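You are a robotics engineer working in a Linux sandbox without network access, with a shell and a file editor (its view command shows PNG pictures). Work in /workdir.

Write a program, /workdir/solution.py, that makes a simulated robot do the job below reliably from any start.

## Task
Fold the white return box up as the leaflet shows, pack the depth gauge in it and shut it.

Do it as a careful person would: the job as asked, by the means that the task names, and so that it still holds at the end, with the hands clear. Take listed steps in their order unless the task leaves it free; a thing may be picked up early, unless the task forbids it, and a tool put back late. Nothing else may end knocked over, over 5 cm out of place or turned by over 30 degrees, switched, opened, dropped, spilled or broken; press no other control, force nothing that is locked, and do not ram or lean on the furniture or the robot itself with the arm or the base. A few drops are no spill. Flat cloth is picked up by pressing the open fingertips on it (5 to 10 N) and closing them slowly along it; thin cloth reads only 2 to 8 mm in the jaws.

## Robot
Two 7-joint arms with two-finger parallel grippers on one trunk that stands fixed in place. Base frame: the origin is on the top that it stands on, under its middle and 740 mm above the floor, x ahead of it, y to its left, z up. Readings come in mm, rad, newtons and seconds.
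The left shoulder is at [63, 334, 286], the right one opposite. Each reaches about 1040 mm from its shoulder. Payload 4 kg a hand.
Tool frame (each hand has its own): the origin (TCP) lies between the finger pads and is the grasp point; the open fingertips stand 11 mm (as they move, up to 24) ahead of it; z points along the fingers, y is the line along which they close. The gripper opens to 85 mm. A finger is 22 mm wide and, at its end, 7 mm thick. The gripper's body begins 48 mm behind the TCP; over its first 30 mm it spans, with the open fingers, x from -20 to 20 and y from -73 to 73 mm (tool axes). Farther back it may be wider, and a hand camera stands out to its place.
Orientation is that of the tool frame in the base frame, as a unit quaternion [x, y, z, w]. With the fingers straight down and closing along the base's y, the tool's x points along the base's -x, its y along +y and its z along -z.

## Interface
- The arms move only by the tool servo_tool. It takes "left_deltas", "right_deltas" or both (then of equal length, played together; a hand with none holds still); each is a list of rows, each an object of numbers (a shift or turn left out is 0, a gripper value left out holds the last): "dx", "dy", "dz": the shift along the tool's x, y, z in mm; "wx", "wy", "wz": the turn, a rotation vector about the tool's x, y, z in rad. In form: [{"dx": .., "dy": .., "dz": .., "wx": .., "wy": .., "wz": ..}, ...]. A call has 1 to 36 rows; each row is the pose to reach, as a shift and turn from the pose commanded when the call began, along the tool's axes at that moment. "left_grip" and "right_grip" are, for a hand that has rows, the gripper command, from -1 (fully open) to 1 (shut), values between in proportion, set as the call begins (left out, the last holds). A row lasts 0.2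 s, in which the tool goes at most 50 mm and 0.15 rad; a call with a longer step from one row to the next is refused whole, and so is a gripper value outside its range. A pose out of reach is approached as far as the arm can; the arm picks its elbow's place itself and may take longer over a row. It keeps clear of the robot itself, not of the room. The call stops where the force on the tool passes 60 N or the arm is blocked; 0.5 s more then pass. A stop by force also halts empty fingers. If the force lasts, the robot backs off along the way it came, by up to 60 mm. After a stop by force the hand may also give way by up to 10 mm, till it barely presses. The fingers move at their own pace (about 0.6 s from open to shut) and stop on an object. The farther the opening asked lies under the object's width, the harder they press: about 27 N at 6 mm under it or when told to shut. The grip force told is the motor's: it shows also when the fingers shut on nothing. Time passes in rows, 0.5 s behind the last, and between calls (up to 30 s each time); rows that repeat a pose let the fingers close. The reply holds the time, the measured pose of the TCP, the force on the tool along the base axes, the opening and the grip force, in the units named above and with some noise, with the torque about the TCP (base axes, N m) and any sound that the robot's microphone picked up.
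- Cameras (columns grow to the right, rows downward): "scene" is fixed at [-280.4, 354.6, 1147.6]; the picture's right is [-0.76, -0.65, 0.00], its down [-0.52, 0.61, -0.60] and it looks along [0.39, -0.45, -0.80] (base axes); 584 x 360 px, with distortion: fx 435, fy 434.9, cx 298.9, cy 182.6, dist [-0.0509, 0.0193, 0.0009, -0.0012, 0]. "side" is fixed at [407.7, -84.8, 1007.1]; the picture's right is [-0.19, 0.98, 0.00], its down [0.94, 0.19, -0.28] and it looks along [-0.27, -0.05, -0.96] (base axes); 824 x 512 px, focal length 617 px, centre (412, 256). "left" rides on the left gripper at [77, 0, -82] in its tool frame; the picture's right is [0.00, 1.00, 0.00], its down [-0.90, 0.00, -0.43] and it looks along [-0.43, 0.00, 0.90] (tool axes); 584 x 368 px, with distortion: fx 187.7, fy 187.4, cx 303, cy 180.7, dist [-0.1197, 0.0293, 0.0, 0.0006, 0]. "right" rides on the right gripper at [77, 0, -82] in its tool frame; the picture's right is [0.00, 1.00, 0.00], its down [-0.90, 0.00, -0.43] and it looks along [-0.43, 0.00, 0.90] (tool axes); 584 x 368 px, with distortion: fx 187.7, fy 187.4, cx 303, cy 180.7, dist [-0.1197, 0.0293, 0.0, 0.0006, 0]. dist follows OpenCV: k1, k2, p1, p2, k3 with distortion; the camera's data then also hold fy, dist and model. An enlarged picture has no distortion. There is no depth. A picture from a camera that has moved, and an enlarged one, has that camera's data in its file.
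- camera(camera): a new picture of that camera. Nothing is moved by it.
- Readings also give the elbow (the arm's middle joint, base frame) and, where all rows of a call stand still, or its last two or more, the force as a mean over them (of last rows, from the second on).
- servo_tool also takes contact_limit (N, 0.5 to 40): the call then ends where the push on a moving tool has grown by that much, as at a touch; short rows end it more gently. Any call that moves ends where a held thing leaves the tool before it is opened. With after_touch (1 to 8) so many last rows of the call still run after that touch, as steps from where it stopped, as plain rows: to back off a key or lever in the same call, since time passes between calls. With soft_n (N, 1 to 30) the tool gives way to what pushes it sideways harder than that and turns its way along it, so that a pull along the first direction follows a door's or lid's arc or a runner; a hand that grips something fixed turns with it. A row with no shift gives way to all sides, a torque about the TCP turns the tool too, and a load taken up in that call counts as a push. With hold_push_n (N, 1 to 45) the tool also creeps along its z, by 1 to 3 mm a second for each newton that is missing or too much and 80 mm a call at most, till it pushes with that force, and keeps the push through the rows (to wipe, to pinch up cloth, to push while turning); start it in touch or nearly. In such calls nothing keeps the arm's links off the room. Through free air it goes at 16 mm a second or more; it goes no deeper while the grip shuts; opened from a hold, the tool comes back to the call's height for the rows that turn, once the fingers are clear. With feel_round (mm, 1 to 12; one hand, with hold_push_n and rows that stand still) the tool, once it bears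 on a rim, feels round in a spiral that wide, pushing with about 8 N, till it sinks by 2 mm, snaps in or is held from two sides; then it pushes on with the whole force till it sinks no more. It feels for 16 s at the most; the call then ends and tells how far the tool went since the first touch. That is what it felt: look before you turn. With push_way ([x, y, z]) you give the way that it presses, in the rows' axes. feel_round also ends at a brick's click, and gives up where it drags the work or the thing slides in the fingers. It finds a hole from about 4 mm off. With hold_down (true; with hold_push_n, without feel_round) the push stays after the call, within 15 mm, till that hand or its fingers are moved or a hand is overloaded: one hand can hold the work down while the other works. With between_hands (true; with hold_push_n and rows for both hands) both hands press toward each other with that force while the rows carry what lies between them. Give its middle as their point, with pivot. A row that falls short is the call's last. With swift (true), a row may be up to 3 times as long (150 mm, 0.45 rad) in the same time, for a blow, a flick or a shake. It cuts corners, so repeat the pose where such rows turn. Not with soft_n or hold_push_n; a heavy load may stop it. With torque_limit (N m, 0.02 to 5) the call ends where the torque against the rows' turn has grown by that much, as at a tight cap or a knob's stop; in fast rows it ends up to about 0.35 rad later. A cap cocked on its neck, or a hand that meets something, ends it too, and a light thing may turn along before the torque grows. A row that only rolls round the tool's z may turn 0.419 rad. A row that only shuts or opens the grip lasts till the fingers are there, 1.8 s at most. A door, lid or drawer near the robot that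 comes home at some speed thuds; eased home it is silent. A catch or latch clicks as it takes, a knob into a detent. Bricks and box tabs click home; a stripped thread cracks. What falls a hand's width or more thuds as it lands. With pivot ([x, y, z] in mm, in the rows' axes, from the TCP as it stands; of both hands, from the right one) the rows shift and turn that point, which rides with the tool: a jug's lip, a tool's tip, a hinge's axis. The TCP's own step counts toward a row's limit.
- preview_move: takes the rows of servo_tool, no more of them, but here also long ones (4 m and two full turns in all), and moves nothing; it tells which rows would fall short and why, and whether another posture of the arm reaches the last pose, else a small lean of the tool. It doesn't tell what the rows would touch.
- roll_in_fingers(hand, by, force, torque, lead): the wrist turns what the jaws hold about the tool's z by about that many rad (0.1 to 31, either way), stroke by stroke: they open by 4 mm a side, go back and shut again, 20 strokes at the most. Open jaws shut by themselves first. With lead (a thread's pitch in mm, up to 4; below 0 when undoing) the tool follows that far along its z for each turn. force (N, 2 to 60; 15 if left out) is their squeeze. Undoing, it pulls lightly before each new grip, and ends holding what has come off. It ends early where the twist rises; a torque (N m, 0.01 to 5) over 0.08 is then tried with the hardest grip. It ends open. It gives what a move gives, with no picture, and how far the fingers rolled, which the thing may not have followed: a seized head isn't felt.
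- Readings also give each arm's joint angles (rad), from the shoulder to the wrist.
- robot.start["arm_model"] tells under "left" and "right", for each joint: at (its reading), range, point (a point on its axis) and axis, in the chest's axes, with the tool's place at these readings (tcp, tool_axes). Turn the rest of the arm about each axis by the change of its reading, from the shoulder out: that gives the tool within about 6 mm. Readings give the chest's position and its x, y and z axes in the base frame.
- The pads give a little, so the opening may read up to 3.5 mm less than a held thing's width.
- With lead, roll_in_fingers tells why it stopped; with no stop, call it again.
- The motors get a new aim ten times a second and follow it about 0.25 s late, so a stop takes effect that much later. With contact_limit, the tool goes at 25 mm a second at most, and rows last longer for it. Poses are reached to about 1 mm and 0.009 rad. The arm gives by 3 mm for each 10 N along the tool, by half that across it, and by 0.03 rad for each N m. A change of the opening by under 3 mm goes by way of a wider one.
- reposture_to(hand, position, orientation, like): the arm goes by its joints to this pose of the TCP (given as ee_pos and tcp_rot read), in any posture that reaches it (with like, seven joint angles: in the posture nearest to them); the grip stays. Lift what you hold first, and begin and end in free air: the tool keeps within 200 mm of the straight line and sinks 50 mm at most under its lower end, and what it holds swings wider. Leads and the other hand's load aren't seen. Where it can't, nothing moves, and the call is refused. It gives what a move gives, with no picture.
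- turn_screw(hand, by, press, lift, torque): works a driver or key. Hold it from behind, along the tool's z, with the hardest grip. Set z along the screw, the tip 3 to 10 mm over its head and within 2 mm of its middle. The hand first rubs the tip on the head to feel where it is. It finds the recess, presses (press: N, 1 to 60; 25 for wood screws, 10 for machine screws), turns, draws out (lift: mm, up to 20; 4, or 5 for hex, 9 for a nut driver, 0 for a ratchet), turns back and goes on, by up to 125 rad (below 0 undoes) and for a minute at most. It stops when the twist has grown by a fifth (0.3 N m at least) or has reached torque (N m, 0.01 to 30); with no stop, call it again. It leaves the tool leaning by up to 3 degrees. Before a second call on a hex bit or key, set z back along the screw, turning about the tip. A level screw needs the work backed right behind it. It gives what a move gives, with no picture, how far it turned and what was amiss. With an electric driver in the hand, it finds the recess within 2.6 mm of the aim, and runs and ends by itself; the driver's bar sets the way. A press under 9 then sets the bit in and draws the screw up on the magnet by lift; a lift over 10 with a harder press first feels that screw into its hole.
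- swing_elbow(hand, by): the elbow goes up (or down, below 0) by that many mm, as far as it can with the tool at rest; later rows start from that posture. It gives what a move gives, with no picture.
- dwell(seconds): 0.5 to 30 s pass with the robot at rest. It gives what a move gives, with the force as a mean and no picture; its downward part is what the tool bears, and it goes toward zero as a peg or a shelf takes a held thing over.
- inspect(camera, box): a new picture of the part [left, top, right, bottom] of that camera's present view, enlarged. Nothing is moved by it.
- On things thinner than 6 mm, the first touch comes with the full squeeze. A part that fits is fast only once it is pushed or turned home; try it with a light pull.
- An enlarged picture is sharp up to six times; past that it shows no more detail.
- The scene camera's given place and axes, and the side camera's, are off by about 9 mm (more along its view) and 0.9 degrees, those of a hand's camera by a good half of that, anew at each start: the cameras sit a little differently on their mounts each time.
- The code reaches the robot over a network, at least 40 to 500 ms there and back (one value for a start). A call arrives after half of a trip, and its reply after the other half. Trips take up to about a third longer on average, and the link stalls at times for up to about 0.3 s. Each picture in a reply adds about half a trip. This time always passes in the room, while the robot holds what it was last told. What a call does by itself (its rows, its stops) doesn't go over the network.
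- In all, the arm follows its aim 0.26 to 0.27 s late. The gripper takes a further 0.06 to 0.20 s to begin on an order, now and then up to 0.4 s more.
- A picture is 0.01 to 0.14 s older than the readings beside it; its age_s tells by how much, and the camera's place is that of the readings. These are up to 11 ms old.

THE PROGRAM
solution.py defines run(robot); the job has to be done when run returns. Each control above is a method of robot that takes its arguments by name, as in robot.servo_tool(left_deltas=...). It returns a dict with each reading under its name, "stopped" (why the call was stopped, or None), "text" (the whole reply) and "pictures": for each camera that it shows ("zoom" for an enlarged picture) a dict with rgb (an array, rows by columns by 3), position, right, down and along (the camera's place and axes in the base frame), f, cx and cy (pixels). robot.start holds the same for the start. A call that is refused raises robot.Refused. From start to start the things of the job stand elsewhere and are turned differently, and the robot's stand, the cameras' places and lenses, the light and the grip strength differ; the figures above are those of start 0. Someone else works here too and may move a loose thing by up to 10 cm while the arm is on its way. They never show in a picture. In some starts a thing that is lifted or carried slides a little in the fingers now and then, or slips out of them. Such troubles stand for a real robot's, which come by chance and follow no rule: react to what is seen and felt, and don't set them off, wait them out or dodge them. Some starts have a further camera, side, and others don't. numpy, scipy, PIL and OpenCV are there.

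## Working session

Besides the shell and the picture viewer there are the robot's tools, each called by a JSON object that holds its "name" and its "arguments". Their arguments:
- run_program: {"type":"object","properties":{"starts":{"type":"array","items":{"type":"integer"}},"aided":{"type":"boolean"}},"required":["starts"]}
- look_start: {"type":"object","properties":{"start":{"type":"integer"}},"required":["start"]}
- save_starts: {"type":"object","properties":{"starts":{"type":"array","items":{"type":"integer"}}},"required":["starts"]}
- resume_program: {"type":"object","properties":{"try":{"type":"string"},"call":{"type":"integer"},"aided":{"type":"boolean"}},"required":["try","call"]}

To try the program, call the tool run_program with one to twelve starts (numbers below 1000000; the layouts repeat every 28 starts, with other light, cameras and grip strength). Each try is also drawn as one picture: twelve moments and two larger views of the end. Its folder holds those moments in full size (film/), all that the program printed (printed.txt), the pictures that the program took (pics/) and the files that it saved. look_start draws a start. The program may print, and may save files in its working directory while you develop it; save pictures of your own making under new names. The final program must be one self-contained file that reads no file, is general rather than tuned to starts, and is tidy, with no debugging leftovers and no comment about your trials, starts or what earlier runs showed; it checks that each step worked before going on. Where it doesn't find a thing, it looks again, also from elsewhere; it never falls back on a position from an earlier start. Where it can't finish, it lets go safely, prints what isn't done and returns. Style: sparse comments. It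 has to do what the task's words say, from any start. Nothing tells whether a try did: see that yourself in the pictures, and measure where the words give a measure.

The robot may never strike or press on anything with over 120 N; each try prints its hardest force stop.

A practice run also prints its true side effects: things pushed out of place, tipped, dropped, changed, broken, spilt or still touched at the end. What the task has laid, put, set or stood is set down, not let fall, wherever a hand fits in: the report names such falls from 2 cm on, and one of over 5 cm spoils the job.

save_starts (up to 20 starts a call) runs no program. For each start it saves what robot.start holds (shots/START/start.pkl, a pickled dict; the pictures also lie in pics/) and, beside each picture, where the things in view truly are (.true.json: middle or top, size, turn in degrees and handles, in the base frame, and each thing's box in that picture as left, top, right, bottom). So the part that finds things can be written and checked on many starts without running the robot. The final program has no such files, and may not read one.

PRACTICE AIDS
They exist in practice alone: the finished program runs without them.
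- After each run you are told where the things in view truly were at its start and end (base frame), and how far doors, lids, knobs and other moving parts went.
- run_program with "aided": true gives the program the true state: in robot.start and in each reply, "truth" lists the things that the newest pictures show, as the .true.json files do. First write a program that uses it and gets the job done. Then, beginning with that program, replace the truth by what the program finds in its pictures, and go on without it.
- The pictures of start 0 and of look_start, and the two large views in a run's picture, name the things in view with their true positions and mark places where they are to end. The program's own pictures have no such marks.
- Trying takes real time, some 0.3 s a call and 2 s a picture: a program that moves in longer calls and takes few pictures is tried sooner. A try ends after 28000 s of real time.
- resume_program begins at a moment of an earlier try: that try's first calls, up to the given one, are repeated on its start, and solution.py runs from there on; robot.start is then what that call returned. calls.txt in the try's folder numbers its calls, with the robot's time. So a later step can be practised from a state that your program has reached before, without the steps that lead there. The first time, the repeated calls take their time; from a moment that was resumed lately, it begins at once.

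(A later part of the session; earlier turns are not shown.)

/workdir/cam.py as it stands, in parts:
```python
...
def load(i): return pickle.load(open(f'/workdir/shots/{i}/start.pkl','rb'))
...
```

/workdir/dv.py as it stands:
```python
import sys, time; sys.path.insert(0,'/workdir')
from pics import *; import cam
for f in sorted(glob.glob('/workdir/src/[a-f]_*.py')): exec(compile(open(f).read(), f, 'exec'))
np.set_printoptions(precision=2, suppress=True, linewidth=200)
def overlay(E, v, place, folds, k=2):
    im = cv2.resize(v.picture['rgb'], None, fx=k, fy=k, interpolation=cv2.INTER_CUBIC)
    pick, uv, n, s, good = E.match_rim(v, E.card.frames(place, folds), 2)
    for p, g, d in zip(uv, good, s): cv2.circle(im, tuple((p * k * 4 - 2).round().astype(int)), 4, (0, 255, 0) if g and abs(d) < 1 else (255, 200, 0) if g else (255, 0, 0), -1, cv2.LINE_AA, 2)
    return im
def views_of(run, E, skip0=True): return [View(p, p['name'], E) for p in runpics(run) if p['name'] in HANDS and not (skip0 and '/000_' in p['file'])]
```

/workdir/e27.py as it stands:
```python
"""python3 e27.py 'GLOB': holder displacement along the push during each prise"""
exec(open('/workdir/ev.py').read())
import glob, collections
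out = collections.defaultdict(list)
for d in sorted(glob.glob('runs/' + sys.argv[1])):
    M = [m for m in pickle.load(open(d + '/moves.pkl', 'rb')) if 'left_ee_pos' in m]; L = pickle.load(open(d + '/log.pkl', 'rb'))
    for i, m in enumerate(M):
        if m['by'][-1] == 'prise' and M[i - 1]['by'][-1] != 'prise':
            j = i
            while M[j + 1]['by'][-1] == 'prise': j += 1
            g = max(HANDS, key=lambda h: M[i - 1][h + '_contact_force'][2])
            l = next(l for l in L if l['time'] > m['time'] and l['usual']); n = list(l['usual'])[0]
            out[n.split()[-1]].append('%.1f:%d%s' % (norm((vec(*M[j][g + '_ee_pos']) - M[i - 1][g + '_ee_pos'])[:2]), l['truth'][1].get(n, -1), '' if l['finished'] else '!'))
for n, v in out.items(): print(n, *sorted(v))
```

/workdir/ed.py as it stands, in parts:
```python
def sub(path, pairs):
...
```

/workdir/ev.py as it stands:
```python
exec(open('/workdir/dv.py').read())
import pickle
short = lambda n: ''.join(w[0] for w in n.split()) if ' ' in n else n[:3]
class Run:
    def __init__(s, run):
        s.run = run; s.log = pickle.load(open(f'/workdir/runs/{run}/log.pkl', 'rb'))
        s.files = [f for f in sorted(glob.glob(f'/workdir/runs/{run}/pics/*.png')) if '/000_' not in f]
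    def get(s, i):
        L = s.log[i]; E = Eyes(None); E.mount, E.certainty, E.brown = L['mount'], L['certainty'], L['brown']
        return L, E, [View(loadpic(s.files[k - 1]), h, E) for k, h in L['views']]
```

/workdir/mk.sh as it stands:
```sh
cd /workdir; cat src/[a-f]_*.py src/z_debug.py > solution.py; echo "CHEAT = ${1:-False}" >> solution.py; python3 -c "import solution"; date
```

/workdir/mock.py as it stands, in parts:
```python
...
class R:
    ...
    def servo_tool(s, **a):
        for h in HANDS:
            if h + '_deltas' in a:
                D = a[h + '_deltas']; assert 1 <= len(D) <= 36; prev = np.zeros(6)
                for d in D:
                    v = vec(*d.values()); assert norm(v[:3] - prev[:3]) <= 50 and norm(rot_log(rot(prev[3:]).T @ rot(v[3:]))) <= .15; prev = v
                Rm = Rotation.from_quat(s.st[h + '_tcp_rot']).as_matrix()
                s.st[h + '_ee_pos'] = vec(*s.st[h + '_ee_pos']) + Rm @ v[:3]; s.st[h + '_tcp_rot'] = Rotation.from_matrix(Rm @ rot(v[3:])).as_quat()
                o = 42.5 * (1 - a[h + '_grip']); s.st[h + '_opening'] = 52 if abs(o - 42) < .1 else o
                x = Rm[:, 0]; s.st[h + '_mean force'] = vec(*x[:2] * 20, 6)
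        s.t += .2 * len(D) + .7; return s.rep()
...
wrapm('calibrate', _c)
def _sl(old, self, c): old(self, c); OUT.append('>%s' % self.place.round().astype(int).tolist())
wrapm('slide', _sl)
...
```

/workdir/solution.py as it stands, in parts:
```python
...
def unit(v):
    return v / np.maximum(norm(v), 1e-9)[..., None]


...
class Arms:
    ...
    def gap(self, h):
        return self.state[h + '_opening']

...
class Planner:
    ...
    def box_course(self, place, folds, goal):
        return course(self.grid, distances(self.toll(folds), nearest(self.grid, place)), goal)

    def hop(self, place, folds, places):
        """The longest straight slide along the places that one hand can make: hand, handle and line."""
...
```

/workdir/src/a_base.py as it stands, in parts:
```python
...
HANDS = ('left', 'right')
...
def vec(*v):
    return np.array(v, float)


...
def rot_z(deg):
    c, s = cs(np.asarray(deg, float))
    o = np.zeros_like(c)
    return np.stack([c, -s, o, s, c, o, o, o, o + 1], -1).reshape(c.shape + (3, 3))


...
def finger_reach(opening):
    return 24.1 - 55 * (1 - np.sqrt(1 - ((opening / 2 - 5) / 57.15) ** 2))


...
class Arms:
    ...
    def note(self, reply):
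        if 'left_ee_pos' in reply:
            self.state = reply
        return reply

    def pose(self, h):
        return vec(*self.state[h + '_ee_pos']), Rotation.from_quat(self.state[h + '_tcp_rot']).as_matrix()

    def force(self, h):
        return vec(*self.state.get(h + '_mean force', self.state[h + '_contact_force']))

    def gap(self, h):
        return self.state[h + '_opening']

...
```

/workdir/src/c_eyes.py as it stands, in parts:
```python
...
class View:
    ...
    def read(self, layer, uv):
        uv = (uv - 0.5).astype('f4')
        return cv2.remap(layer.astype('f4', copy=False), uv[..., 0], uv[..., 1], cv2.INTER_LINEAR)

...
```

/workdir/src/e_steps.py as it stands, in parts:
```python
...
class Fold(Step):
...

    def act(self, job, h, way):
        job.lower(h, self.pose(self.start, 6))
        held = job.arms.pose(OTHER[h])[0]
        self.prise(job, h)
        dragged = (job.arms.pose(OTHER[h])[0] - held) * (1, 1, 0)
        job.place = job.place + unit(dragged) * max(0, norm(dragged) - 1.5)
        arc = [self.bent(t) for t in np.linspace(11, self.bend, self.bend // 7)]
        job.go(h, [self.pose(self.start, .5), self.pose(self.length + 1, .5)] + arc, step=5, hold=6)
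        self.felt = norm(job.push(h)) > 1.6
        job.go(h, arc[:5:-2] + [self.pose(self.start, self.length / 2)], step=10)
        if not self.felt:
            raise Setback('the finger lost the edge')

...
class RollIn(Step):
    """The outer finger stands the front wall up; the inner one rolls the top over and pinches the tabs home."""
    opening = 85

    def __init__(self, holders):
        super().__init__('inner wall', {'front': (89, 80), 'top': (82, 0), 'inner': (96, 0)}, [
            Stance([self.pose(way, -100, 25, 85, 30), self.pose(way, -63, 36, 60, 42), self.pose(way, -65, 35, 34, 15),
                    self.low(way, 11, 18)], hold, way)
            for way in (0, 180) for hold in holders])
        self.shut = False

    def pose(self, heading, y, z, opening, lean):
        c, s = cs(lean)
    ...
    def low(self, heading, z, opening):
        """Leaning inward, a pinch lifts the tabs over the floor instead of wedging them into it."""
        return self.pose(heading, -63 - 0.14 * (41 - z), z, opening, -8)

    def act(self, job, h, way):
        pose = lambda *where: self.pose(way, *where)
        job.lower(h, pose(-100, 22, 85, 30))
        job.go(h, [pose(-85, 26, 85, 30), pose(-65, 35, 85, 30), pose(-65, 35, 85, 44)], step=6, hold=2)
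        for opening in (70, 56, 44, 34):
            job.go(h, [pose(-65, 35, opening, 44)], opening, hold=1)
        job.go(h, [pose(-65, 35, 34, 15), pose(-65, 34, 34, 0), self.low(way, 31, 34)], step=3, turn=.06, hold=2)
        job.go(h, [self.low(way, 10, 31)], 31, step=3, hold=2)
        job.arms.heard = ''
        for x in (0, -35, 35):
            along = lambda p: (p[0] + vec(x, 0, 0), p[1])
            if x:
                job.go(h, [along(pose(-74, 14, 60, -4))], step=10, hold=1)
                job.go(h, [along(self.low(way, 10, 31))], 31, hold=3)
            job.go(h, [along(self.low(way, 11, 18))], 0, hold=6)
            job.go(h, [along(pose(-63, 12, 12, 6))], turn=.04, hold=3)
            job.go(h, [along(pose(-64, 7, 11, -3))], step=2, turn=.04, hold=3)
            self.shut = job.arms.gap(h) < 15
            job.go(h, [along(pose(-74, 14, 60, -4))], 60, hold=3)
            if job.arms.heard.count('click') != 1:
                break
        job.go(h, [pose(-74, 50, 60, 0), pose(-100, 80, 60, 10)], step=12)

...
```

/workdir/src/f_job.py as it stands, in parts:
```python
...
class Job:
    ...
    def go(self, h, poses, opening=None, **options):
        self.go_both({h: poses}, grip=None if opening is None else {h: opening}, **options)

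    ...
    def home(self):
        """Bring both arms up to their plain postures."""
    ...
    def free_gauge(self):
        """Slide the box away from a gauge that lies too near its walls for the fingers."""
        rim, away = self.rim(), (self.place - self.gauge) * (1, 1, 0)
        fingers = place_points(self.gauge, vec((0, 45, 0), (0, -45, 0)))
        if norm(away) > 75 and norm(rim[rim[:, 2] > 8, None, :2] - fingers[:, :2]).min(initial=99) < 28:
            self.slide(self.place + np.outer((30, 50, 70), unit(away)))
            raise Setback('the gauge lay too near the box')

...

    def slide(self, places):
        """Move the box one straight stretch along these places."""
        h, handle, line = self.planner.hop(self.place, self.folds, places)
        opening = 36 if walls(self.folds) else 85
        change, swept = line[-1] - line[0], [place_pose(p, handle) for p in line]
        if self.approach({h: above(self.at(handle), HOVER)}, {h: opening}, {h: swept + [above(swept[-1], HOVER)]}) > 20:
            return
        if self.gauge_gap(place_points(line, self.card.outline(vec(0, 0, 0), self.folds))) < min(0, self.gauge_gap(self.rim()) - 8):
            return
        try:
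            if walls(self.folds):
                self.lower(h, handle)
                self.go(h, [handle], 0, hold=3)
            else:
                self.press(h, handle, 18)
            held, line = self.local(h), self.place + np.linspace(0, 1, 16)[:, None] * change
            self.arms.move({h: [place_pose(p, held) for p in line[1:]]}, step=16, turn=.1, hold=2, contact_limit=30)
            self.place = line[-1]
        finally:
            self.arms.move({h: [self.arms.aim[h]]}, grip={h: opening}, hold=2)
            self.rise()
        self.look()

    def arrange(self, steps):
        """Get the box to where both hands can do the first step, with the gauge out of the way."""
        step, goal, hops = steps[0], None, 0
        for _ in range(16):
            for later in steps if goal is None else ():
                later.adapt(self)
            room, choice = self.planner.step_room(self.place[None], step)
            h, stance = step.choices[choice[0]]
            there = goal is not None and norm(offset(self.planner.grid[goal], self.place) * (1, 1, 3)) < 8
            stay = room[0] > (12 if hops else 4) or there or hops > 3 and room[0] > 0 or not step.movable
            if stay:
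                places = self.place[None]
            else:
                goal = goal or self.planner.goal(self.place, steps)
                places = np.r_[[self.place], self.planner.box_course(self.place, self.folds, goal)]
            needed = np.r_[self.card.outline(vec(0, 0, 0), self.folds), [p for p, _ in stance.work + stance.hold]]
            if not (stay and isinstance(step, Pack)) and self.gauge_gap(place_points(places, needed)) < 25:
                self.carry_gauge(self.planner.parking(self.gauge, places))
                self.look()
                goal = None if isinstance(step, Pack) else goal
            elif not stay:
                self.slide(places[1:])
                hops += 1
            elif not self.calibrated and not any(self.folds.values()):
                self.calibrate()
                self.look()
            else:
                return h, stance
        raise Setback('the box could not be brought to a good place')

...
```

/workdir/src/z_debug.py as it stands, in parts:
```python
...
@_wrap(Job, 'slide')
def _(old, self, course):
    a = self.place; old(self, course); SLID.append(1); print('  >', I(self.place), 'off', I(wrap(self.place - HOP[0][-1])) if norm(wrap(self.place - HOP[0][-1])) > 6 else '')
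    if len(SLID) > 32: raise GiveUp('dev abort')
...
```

```bash
cd /workdir && python3 mb.py 077_start46 0 2 | cut -c1-150; echo; python3 mb.py 077_start49 30 37 | cut -c1-150; grep -c "heard click, click" runs/07[4-7]*/printed.txt | awk -F: '{print $2}' | sort | uniq -c; grep -h "heard" runs/07[0-7]*/printed.txt | sort | uniq -c
```

```text
29 travel l 553,-53,199 o66 F 0,-0,0 | r 1,1,204 o85 F 0,0,-0  
32 lower l 553,-53,199 o66 F -0,0,1 | r -1,-0,41 o85 F 0,1,0  
33 lower l 553,-53,199 o66 F 0,0,-0 | r 1,0,13 o85 F -0,-0,-0  
34 press l 553,-53,199 o66 F -0,-0,-0 | r 1,0,3 o86 F -2,-2,17  
35 press l 553,-53,199 o66 F 0,0,-0 | r 1,0,3 o86 F -0,0,18  
36 slide l 553,-53,199 o66 F -0,0,1 | r 51,-38,3 o86 F -0,0,2 row 9 (right hand): the force on the tool passed  
37 slide l 553,-53,199 o66 F 0,0,0 | r 51,-39,3 o86 F -0,1,2  
38 rise l 553,-53,199 o66 F 0,-0,0 | r 50,-37,205 o86 F -0,1,1  
0,0 0 {'inn': 0, 'top': 0, 'fro': 0, 'bac': 0, 'rw': 0, 'lid': 0, 'fla': 0}
0,0 0 {'inn': 0, 'top': 0, 'fro': 0, 'bac': 0, 'rw': 0, 'lid': 0, 'fla': 0, 'lw': 0}
43,-29 1 {'inn': 0, 'top': 0, 'fro': 1, 'bac': 0, 'rw': 0, 'lid': 0, 'fla': 0, 'lw': 0}

258 lower l 0,43,7 o0 F -1,2,33 | r -1,-60,70 o85 F 0,0,0  
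259 lower l 0,43,7 o0 F -0,2,33 | r -1,-60,42 o85 F 0,-0,-0  
260 act l 0,43,7 o0 F -0,2,33 | r 0,-34,66 o85 F -1,-3,-1  
261 act l 0,43,7 o0 F -1,2,34 | r -0,-40,62 o71 F 2,-3,-1  
262 act l 0,43,7 o0 F -1,1,33 | r -1,-45,57 o57 F 2,-2,1  
263 act l 0,43,7 o0 F -0,1,34 | r -1,-49,53 o45 F -1,-3,1  
264 act l 0,43,7 o0 F 0,1,33 | r -1,-53,48 o35 F -1,-2,-2  
265 act l 0,43,7 o0 F -0,2,33 | r -1,-47,33 o35 F -2,-1,6  
266 act l -0,43,8 o0 F 1,2,4 | r 0,-48,28 o34 F 1,-1,3 row 5 (right hand): the held thing left the tool; 
267 act l 0,43,8 o0 F -2,6,38 | r 0,-51,9 o32 F 0,-2,7  
268 act l -0,43,8 o0 F -2,5,38 | r -0,-53,11 o28 F 2,4,1  
269 act l -0,42,7 o0 F -2,4,37 | r -1,-54,11 o21 F 1,5,-2  
270 act l 0,42,7 o0 F -1,3,37 | r -1,-55,12 o21 F -1,-1,14  
271 act l 0,42,7 o0 F -1,3,37 | r -2,-44,10 o61 F -0,-2,-0  
272 act l 0,42,7 o0 F -2,3,37 | r -0,-69,83 o61 F 1,1,0  
273 rise l -1,43,192 o0 F 0,-0,1 | r -3,-68,281 o61 F -0,-0,1  
276 travel l -1,42,196 o0 F -0,0,-0 | r -0,-64,207 o85 F -0,0,0  
279 lower l -0,40,40 o0 F -1,-0,-1 | r -0,-64,207 o85 F 1,-0,-0  
280 lower l 1,40,12 o0 F -0,-0,0 | r -0,-64,207 o85 F -0,0,0  
281 press l -0,39,7 o0 F 1,4,29 | r -0,-64,207 o85 F -0,0,0  
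282 press l 0,39,7 o0 F -0,1,28 | r -0,-64,207 o85 F 0,0,0  
285 lower l -0,39,7 o0 F 0,1,28 | r 2,-66,73 o85 F -0,1,1  
286 lower l -0,39,7 o0 F 0,1,28 | r -1,-65,44 o85 F 0,-0,0  
287 act l -0,39,7 o0 F 0,0,28 | r -1,-36,66 o85 F -1,-2,0  
288 act l -0,39,7 o0 F 0,-1,28 | r -2,-42,61 o71 F 1,-3,-1  
289 act l -0,39,7 o0 F -0,-1,27 | r -3,-48,55 o56 F 1,-2,0  
290 act l -0,39,7 o0 F -0,-0,27 | r -2,-52,51 o45 F -2,-2,0  
291 act l -0,39,7 o0 F 1,0,28 | r -2,-54,48 o34 F 0,-1,-1  
292 act l -0,39,7 o0 F 1,-1,27 | r -1,-48,30 o35 F -1,-2,3  
293 act l -0,39,7 o0 F 1,-1,27 | r -1,-52,11 o31 F 0,-0,3  
294 act l -0,39,8 o0 F 0,-0,28 | r -1,-55,13 o23 F 2,4,1  
295 act l -0,39,7 o0 F 0,-1,27 | r -1,-58,12 o13 F 1,2,-1  
296 act l -0,39,7 o0 F 0,-1,28 | r -1,-58,12 o13 F -2,-1,12  
297 act l -0,39,7 o0 F 0,-1,28 | r -1,-44,12 o60 F -0,0,0  
298 act l -0,39,7 o0 F 0,-0,27 | r -3,-71,85 o60 F 0,-0,0  
299 rise l -1,44,192 o0 F -0,0,1 | r -1,-70,283 o60 F -0,-0,0  
302 travel l 43,151,193 o0 F -0,-0,-1 | r -1,-70,283 o60 F -0,-0,0  
303 travel l 43,151,194 o0 F -0,0,0 | r -126,150,189 o0 F -0,-0,-1  
306 lower l 39,147,42 o0 F -1,-1,0 | r -126,150,189 o0 F 0,-0,0  
307 lower l 40,150,13 o0 F -0,-0,0 | r -126,150,189 o0 F -0,-0,0  
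308 press l 41,150,6 o0 F -4,2,24 | r -126,150,189 o0 F -0,-0,-0  
309 press l 41,150,6 o0 F -4,1,32 | r -126,150,189 o0 F -0,0,-0  
312 lower l 41,150,6 o0 F -4,0,32 | r -124,154,39 o0 F -1,0,0  
313 lower l 41,150,6 o0 F -4,1,32 | r -124,154,10 o0 F -0,-0,0  
314 prise l 41,150,6 o0 F -4,0,32 | r -119,152,0 o0 F -8,1,2  
315 prise l 42,150,6 o0 F -1,1,31 | r -117,152,0 o0 F -13,-1,3  
316 prise l 43,150,6 o0 F -1,1,31 | r -116,152,0 o0 F -13,-0,3  
317 prise l 44,150,6 o0 F -0,1,31 | r -115,152,0 o0 F -14,-1,3  
318 prise l 44,150,6 o0 F 1,1,31 | r -113,152,12 o0 F -13,0,0  
319 prise l 44,150,6 o0 F 2,1,31 | r -123,154,2 o0 F -0,-0,-1  
320 act l 44,150,6 o0 F 1,1,31 | r -75,152,24 o0 F -4,0,1  
321 act l 44,150,6 o0 F 1,0,31 | r -122,151,15 o0 F -2,0,0  
322 rise l 41,153,193 o0 F -0,0,1 | r -122,153,212 o0 F 0,-0,1  
0,0 0 {'inn': 1, 'top': 67, 'fro': 43, 'bac': 0, 'rw': 0, 'lid': 0, 'fla': 0, 'lw': 0}
-1,-1 -1 {'inn': 33, 'top': 72, 'fro': 52, 'bac': 0, 'rw': 0, 'lid': -1, 'fla': 0, 'lw': 0}
-1,-1 -1 {'inn': 33, 'top': 72, 'fro': 52, 'bac': 0, 'rw': 0, 'lid': -1, 'fla': 0, 'lw': 0}
-1,-1 -1 {'inn': 33, 'top': 72, 'fro': 52, 'bac': 0, 'rw': 0, 'lid': 0, 'fla': 0, 'lw': 0}
-2,0 -1 {'inn': 101, 'top': 72, 'fro': 89, 'bac': 0, 'rw': 0, 'lid': 0, 'fla': 0, 'lw': 0}
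-2,0 -1 {'inn': 101, 'top': 72, 'fro': 89, 'bac': 0, 'rw': 0, 'lid': 0, 'fla': 0, 'lw': 0}
-2,0 -1 {'inn': 100, 'top': 72, 'fro': 89, 'bac': 0, 'rw': 0, 'lid': 0, 'fla': 0, 'lw': 0}
2,1 0 {'inn': 52, 'top': 66, 'fro': 54, 'bac': 0, 'rw': 0, 'lid': 0, 'fla': 0, 'lw': 61}
      5 0
     43 1
     55    heard click, click
      3    heard thud
      1    heard thud, thud
```

```bash
cd /workdir && cat > e29.py <<'E'
"""python3 e29.py 'GLOB': roll-in attempts"""
exec(open('/workdir/ev.py').read())
import glob
I = lambda v: ','.join('%.0f' % x for x in v)
for d in sorted(glob.glob('runs/' + sys.argv[1])):
    M = [m for m in pickle.load(open(d + '/moves.pkl', 'rb')) if 'left_ee_pos' in m]; L = pickle.load(open(d + '/log.pkl', 'rb'))
    for k, l in enumerate(L):
        if 'inner' in l['usual'] and 'inner' not in L[k - 1]['usual']:
            ms = [m for m in M if L[k - 1]['time'] < m['time'] < l['time'] and m['by'][-1] == 'act']
            if not ms: continue
            h = max(HANDS, key=lambda h: ms[0][h + '_opening']); tp = L[k - 1]['truth'][0]; B = rot_z(tp[2]).T; t0, t = L[k - 1]['truth'][1], l['truth'][1]
            tip = lambda m: B @ (vec(*m[h + '_ee_pos']) + Rotation.from_quat(m[h + '_tcp_rot']).as_matrix()[:, 2] * finger_reach(m[h + '_opening']) - tp * vec(1, 1, 0))
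            F = lambda m: (B @ vec(*m.get(h + '_mean force', m[h + '_contact_force'])))[1:]
            way = (B @ Rotation.from_quat(ms[0][h + '_tcp_rot']).as_matrix()[:, 0])[0]
            print(d[5:].replace('_start', '/').ljust(7), h[0], '%+.0f' % way, I([t0['front'], t0['top'], t0['inner']]).ljust(9), ' '.join(('%s F%s' % (I(tip(m)[1:]), I(F(m)))).ljust(15) for m in (ms[0], ms[4], ms[5])), ' '.join('%.0f%s%s' % (m[h + '_opening'], '*' * (m.get('heard') or '').count('click'), '!' * bool(m['stopped'])) for m in ms[5:-2]).ljust(22), I([t['front'], t['top'], t['inner']]))
E
python3 e29.py '07[5-7]_*'
```

```text
075/11  r +1 41,69,2   -36,65 F-3,-1   -54,47 F-3,-0   -48,33 F-1,15   36 32! 32 12 11 10     89,82,97
075/16  l -1 42,69,1   -36,66 F-3,-0   -54,48 F-3,-0   -47,34 F-1,12   36 32! 32 20 11 10     89,80,99
075/17  l +1 44,72,1   -36,65 F-3,-1   -55,47 F-3,-0   -47,33 F-2,8    35 32! 31 17 11 10     89,80,99
075/20  l -1 44,66,1   -35,64 F-3,-2   -53,46 F-3,-1   -46,34 F-2,15   36 38! 38 34 33 32     52,62,22
075/20  l -1 52,62,22  -35,66 F-2,0    -54,47 F-3,2    -49,30 F-2,3    35 35! 31! 31 12 11 10 89,80,98
075/25  r +1 42,70,3   -36,65 F-3,-1   -55,48 F-2,0    -47,34 F-3,7    35 34! 34! 32 24 16 16 53,68,47
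075/25  r +1 53,68,47  -34,63 F-2,-0   -54,47 F-2,1    -48,30 F-2,3    34 32 12 12 10         89,82,96
075/27  r +1 43,66,1   -36,65 F-3,-1   -54,47 F-3,-0   -47,35 F-2,15   36 32! 31 12 11 10     89,82,97
075/3   l +1 45,64,1   -34,64 F-3,-1   -52,47 F-3,-0   -46,33 F-2,6    35 32 26 20 21         52,69,31
075/3   l +1 52,69,31  -36,65 F-3,1    -53,48 F-1,1    -48,31 F-2,3    35 34! 32 12 12 10     89,81,98
075/4   l +1 44,68,1   -35,65 F-3,-1   -53,46 F-3,-1   -46,31 F-1,7    34 34! 32 12 11 10     89,81,98
075/6   r +1 41,69,1   -36,65 F-3,-1   -54,47 F-2,-2   -48,32 F-2,8    36 32! 31 12 11 10**   89,80,99
076/0   l +1 42,69,1   -36,64 F-3,-1   -53,47 F-2,2    -49,31 F-1,8    35 31! 32 13 11 10**   89,80,99
076/12  r +1 44,70,1   -35,64 F-3,-0   -52,46 F-3,-0   -48,33 F-4,8    35 32 12 11 10         89,80,99
076/15  r +1 42,69,1   -37,64 F-3,0    -54,46 F-3,-1   -49,31 F-1,6    35 34! 32! 32 12 11 10 89,81,97
076/16  l -1 43,69,1   -37,63 F-3,-0   -54,46 F-2,-1   -50,31 F-2,8    35 32! 32 22 11 10     89,82,97
076/20  l -1 43,67,1   -36,64 F-3,-1   -55,47 F-3,-0   -48,34 F-3,14   36 30! 32 22 11 10     89,80,99
076/22  r +1 46,65,5   -33,65 F-4,-1   -52,46 F-3,-0   -45,31 F-4,7    35 46! 33 21 11 10     89,80,99
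076/25  r +1 42,72,1   -35,65 F-3,-2   -52,48 F-4,2    -46,34 F-3,7    35 36! 33 27 18 18     52,70,41
076/25  r +1 52,70,41  -36,64 F-2,-1   -54,47 F-1,1    -48,32 F-3,3    35 32 11 12 10         89,80,99
076/27  l -1 44,67,3   -35,64 F-3,-1   -53,47 F-2,-1   -47,31 F-2,8    35 32! 31 12 11 10     89,80,98
076/4   r +1 42,70,1   -36,63 F-4,-1   -54,46 F-3,-0   -46,33 F-2,7    34 32! 31 11 11 10     89,81,98
076/7   r +1 42,66,1   -38,65 F-3,-0   -57,46 F-2,1    -51,35 F-2,21   33 35! 31 12 11 10     89,80,98
076/8   r +1 44,65,1   -33,65 F-4,-1   -53,49 F-2,1    -47,33 F-2,7    35 34! 31 11 11 10     89,82,97
076/9   l +1 43,69,3   -34,65 F-3,-1   -52,47 F-2,0    -46,33 F-2,6    35 32 25 20 20         52,74,32
076/9   l +1 52,74,32  -33,64 F-3,-0   -52,46 F-3,1    -47,31 F-2,3    35 31 22 11 9**        89,80,99
077/29  l -1 44,67,1   -33,65 F-3,-1   -50,47 F-2,0    -45,31 F-2,5    35 44! 43 43 43 42     52,66,26
077/29  l -1 52,66,26  -34,64 F-3,-0   -53,46 F-2,-0   -47,29 F-2,3    35 35! 32 16 11 10     89,80,99
077/30  r +1 42,68,1   -35,65 F-3,-1   -54,48 F-3,-1   -48,35 F-3,15   36 31! 32 12 12 10     89,82,96
077/33  l -1 43,66,4   -33,63 F-4,-1   -52,46 F-2,-2   -47,31 F-3,11   36 32! 31 21 11 10**   89,80,99
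077/38  l +1 42,67,1   -36,66 F-3,1    -52,47 F-2,-1   -48,32 F-1,6    34 32! 31 19 11 10     89,81,98
077/41  l +1 41,72,1   -36,65 F-3,-1   -54,47 F-3,0    -46,32 F-2,6    35 34! 32! 31 20 11 10 89,80,99
077/42  r +1 44,67,1   -36,65 F-3,0    -54,47 F-3,1    -49,32 F-4,9    34 34! 32! 32 12 11 10 89,81,98
077/46  l +1 44,66,3   -34,64 F-3,-1   -51,47 F-3,1    -46,32 F-2,6    35 32 26 20 21         52,71,33
077/46  l +1 52,71,33  -35,66 F-2,-0   -53,48 F-2,1    -47,31 F-1,2    34 34! 32 18 11 10**   89,80,99
077/47  r +1 42,69,1   -35,65 F-3,-1   -54,47 F-2,-0   -47,32 F-2,8    34 32! 32 12 11 10     89,81,98
077/49  r +1 43,67,1   -34,66 F-3,-1   -53,48 F-2,-2   -47,33 F-1,6    35 34! 32 28 21 21     52,72,33
077/49  r +1 52,72,33  -36,66 F-2,0    -54,48 F-1,-1   -48,30 F-2,3    35 31 23 13 13         89,72,101
077/52  l -1 43,68,1   -35,64 F-3,-1   -53,46 F-2,1    -48,33 F-3,14   34 34! 32 11 11 10     89,82,97
077/54  l -1 42,67,1   -36,64 F-3,-1   -53,47 F-2,-0   -47,33 F-2,8    35 32! 31 11 11 10     89,81,98
```

```bash
cd /workdir && python3 e27.py '07[567]_*' | tr ' ' '\n' | awk -F: '/^[a-z]/{printf "\n%s: ",$0} /:/{if ($2+0<35 || $1>4) printf "%s ", $0}'; echo; grep -n "felt" runs/074_start9/solution.py | head -3; cat > /tmp/p3.py <<'E'
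import sys; sys.path.insert(0, '/workdir')
from ed import sub
sub('src/e_steps.py', [
 ('''        job.go(h, [pose(-85, 26, 85, 30), pose(-65, 35, 85, 30), pose(-65, 35, 85, 44)], step=6, hold=2)
        for opening in (70, 56, 44, 34):
            job.go(h, [pose(-65, 35, opening, 44)], opening, hold=1)
        job.go(h, [pose(-65, 35, 34, 15), pose(-65, 34, 34, 0), self.low(way, 31, 34)], step=3, turn=.06, hold=2)
''', '''        job.go(h, [pose(-85, 26, 85, 30), pose(-66, 35, 85, 30), pose(-66, 35, 85, 44)], step=6, hold=2)
        for opening in (70, 56, 44, 34):
            job.go(h, [pose(-66, 35, opening, 44)], opening, hold=1)
        job.go(h, [pose(-66, 35, 34, 15), pose(-66, 34, 34, 0), pose(-65.4, 31, 34, -8)], step=3, turn=.06, hold=2)
'''),
 ('''        job.arms.heard = ''
        for x in (0, -35, 35):
            along = lambda p: (p[0] + vec(x, 0, 0), p[1])
            if x:
                job.go(h, [along(pose(-74, 14, 60, -4))], step=10, hold=1)
                job.go(h, [along(self.low(way, 10, 31))], 31, hold=3)
            job.go(h, [along(self.low(way, 11, 18))], 0, hold=6)
            job.go(h, [along(pose(-63, 12, 12, 6))], turn=.04, hold=3)
            job.go(h, [along(pose(-64, 7, 11, -3))], step=2, turn=.04, hold=3)
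            self.shut = job.arms.gap(h) < 15
            job.go(h, [along(pose(-74, 14, 60, -4))], 60, hold=3)
            if job.arms.heard.count('click') != 1:
                break
''', '''        job.arms.heard = ''
        for x in (0, -35, 35):
            thickness = self.pinch(job, h, way, x)
            clicked = job.arms.heard.count('click') > 1
            if clicked or thickness > 15:
                break
        self.shut = thickness < (15 if clicked else self.thickness)
'''),
 ('''    def act(self, job, h, way):
        pose = lambda *where: self.pose(way, *where)
''', '''    def pinch(self, job, h, way, x):
        """Rock the pinched wall till the tabs have crept to their slots; gives its thickness then."""
        along = lambda pose: [(pose[0] + vec(x, 0, 0), pose[1])]
        loose = along(self.pose(way, -74, 14, 60, -4))
        if x:
            job.go(h, loose, step=10, hold=1)
            job.go(h, along(self.low(way, 10, 31)), 31, hold=3)
        for _ in range(4):
            job.go(h, along(self.low(way, 11, 18)), 0, hold=6)
            job.go(h, along(self.pose(way, -63, 12, 12, 6)), turn=.04, hold=3)
            job.go(h, along(self.pose(way, -64, 7, 11, -3)), step=2, turn=.04, hold=3)
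            thickness = job.arms.gap(h)
            if not self.thickness < thickness < 28:
                break
        job.go(h, loose, 60, hold=3)
        return thickness

    def act(self, job, h, way):
        pose = lambda *where: self.pose(way, *where)
'''),
 ('''pinches the tabs home."""
    opening = 85
''', '''pinches the tabs home."""
    opening = 85
    thickness = 11.3
'''),
])
sub('src/f_job.py', [
 ("self.slide(self.place + np.outer((30, 50, 70), unit(away)))", "self.slide(*self.planner.hop(self.place, self.folds, self.place + np.outer((30, 50, 70), unit(away))))"),
 ('''    def slide(self, places):
        """Move the box one straight stretch along these places."""
        h, handle, line = self.planner.hop(self.place, self.folds, places)
''', '''    def slide(self, h, handle, line):
        """Move the box along the line, unless it or the gauge turns out to have been moved."""
'''),
 ('''                places = np.r_[[self.place], self.planner.box_course(self.place, self.folds, goal)]
''', '''                places = self.planner.box_course(self.place, self.folds, goal)
                *grip, line = self.planner.hop(self.place, self.folds, places)
                places = np.r_[line, places]
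'''),
 ("self.slide(places[1:])", "self.slide(*grip, line)"),
])
sub('src/z_debug.py', [("def _(old, self, course):\n    a = self.place; old(self, course);", "def _(old, self, *course):\n    a = self.place; old(self, *course);")])
s=open('mock.py').read().replace("def _sl(old, self, c): old(self, c);","def _sl(old, self, *c): old(self, *c);").replace("vec(*x[:2] * 20, 6)","vec(*x[:2] * 20, -1 if abs(o - 42) < .1 else 6)"); open('mock.py','w').write(s)
E
python3 /tmp/p3.py && bash mk.sh; head -c 700 runs/077_start49/printed.txt; python3 - <<'E'
import pickle,glob
g=[]
for d in sorted(glob.glob('/workdir/runs/07[4-7]_*')):
    M=[m for m in pickle.load(open(d+'/moves.pkl','rb')) if 'left_ee_pos' in m]
    for i,m in enumerate(M):
        if 'click' in (m.get('heard') or ''):
            o=lambda m: max(m['left_opening'],m['right_opening'])
            g.append(min(o(m),o(M[i-1])))
print(sorted(g))
E
```

```text
side: 4.2:1! 4.8:-58 4.9:80 5.0:82 6.2:81 
top: 1.2:12! 1.3:13! 1.8:13! 2.3:11! 3.7:0! 4.2:0! 4.9:75 5.0:0! 5.3:74 5.5:0! 6.0:0! 6.3:0! 6.3:0! 6.3:0! 6.9:11! 
front: 4.9:41 6.3:40 
wing: 4.2:58 4.5:54 4.5:59 4.8:11! 4.8:55 4.9:52 5.0:11! 5.2:8! 5.7:53 6.7:54 6.7:58 
flap: 6.4:69 
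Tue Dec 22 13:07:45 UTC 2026
  gauge 288,72,48 -> 250,250,90
  L0  [ 0.2  3.5 -0.4] 
  > 227,-116,24 off -73,-16,54
  > 285,-103,-12 off -15,-3,18
  > 297,-105,-28 off 
0 LEFT SIDE t202 297,-104,-28 l0 r19
  L10   ls 82/82 
1 RIGHT SIDE t245 300,-105,-28 r3 r22
  L13   rs 82/81 
2 LEFT EARS t288 300,-103,-28 l0 r24
  L16   lfe 81/80 lbe 81/82 
3 RIGHT EARS t330 301,-103,-28 r3 r23
  L19   rfe 78/79 rbe 82/81 
  gauge 259,241,100 -> 300,-550,0
  > 297,18,10 off 
4 TOP t449 297,18,10 r5 r28
  L25   top 65/76 
5 FRONT WALL t491 297,19,10 r5 r28
  L27n FAILED  
  L28   top 67/67 fro 45/43 
6 INNER WALL t530 297,18,9 r8 r28
  L31   inn 45/33 top 73/72 fro 53/52 
6 INNER WALL t579 297,18,9 r8 r28
  L34  [2.3 0.9 1. ] inn 96/1[9.3, 9.4, 9.5, 9.5, 9.5, 9.5, 9.5, 9.6, 9.6, 9.6, 9.6, 9.6, 9.6, 9.6, 9.6, 9.7, 9.7, 9.7, 9.7, 9.7, 9.7, 9.7, 9.8, 9.8, 9.8, 9.8, 9.8, 9.8, 9.8, 9.9, 9.9, 9.9, 10.0, 10.0, 10.0, 10.0, 10.1, 10.1, 10.1, 10.2, 10.3, 10.3, 10.3]
```

```bash
cd /workdir && wc -l src/*.py solution.py && bash mk.sh && timeout 200 python3 mock.py 9 2>&1 | tail -20
```

```text
   284 src/a_base.py
   100 src/b_card.py
   301 src/c_eyes.py
   264 src/d_plan.py
   406 src/e_steps.py
   415 src/f_job.py
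    91 src/z_debug.py
  1862 solution.py
  3723 total
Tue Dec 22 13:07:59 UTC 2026
The box is folded, packed and shut.
9 G[250,-550,90] >[300,0,90] 0r 1l 2r 3l >[260,120,10] >[260,140,0] 4r 5r 6r >[140,60,-90] 7r 8l 9l >[240,180,-40] 10l 11l 12r G[237,176,140] >[260,40,-20] 13l 14l | sim 873 cpu 26
```

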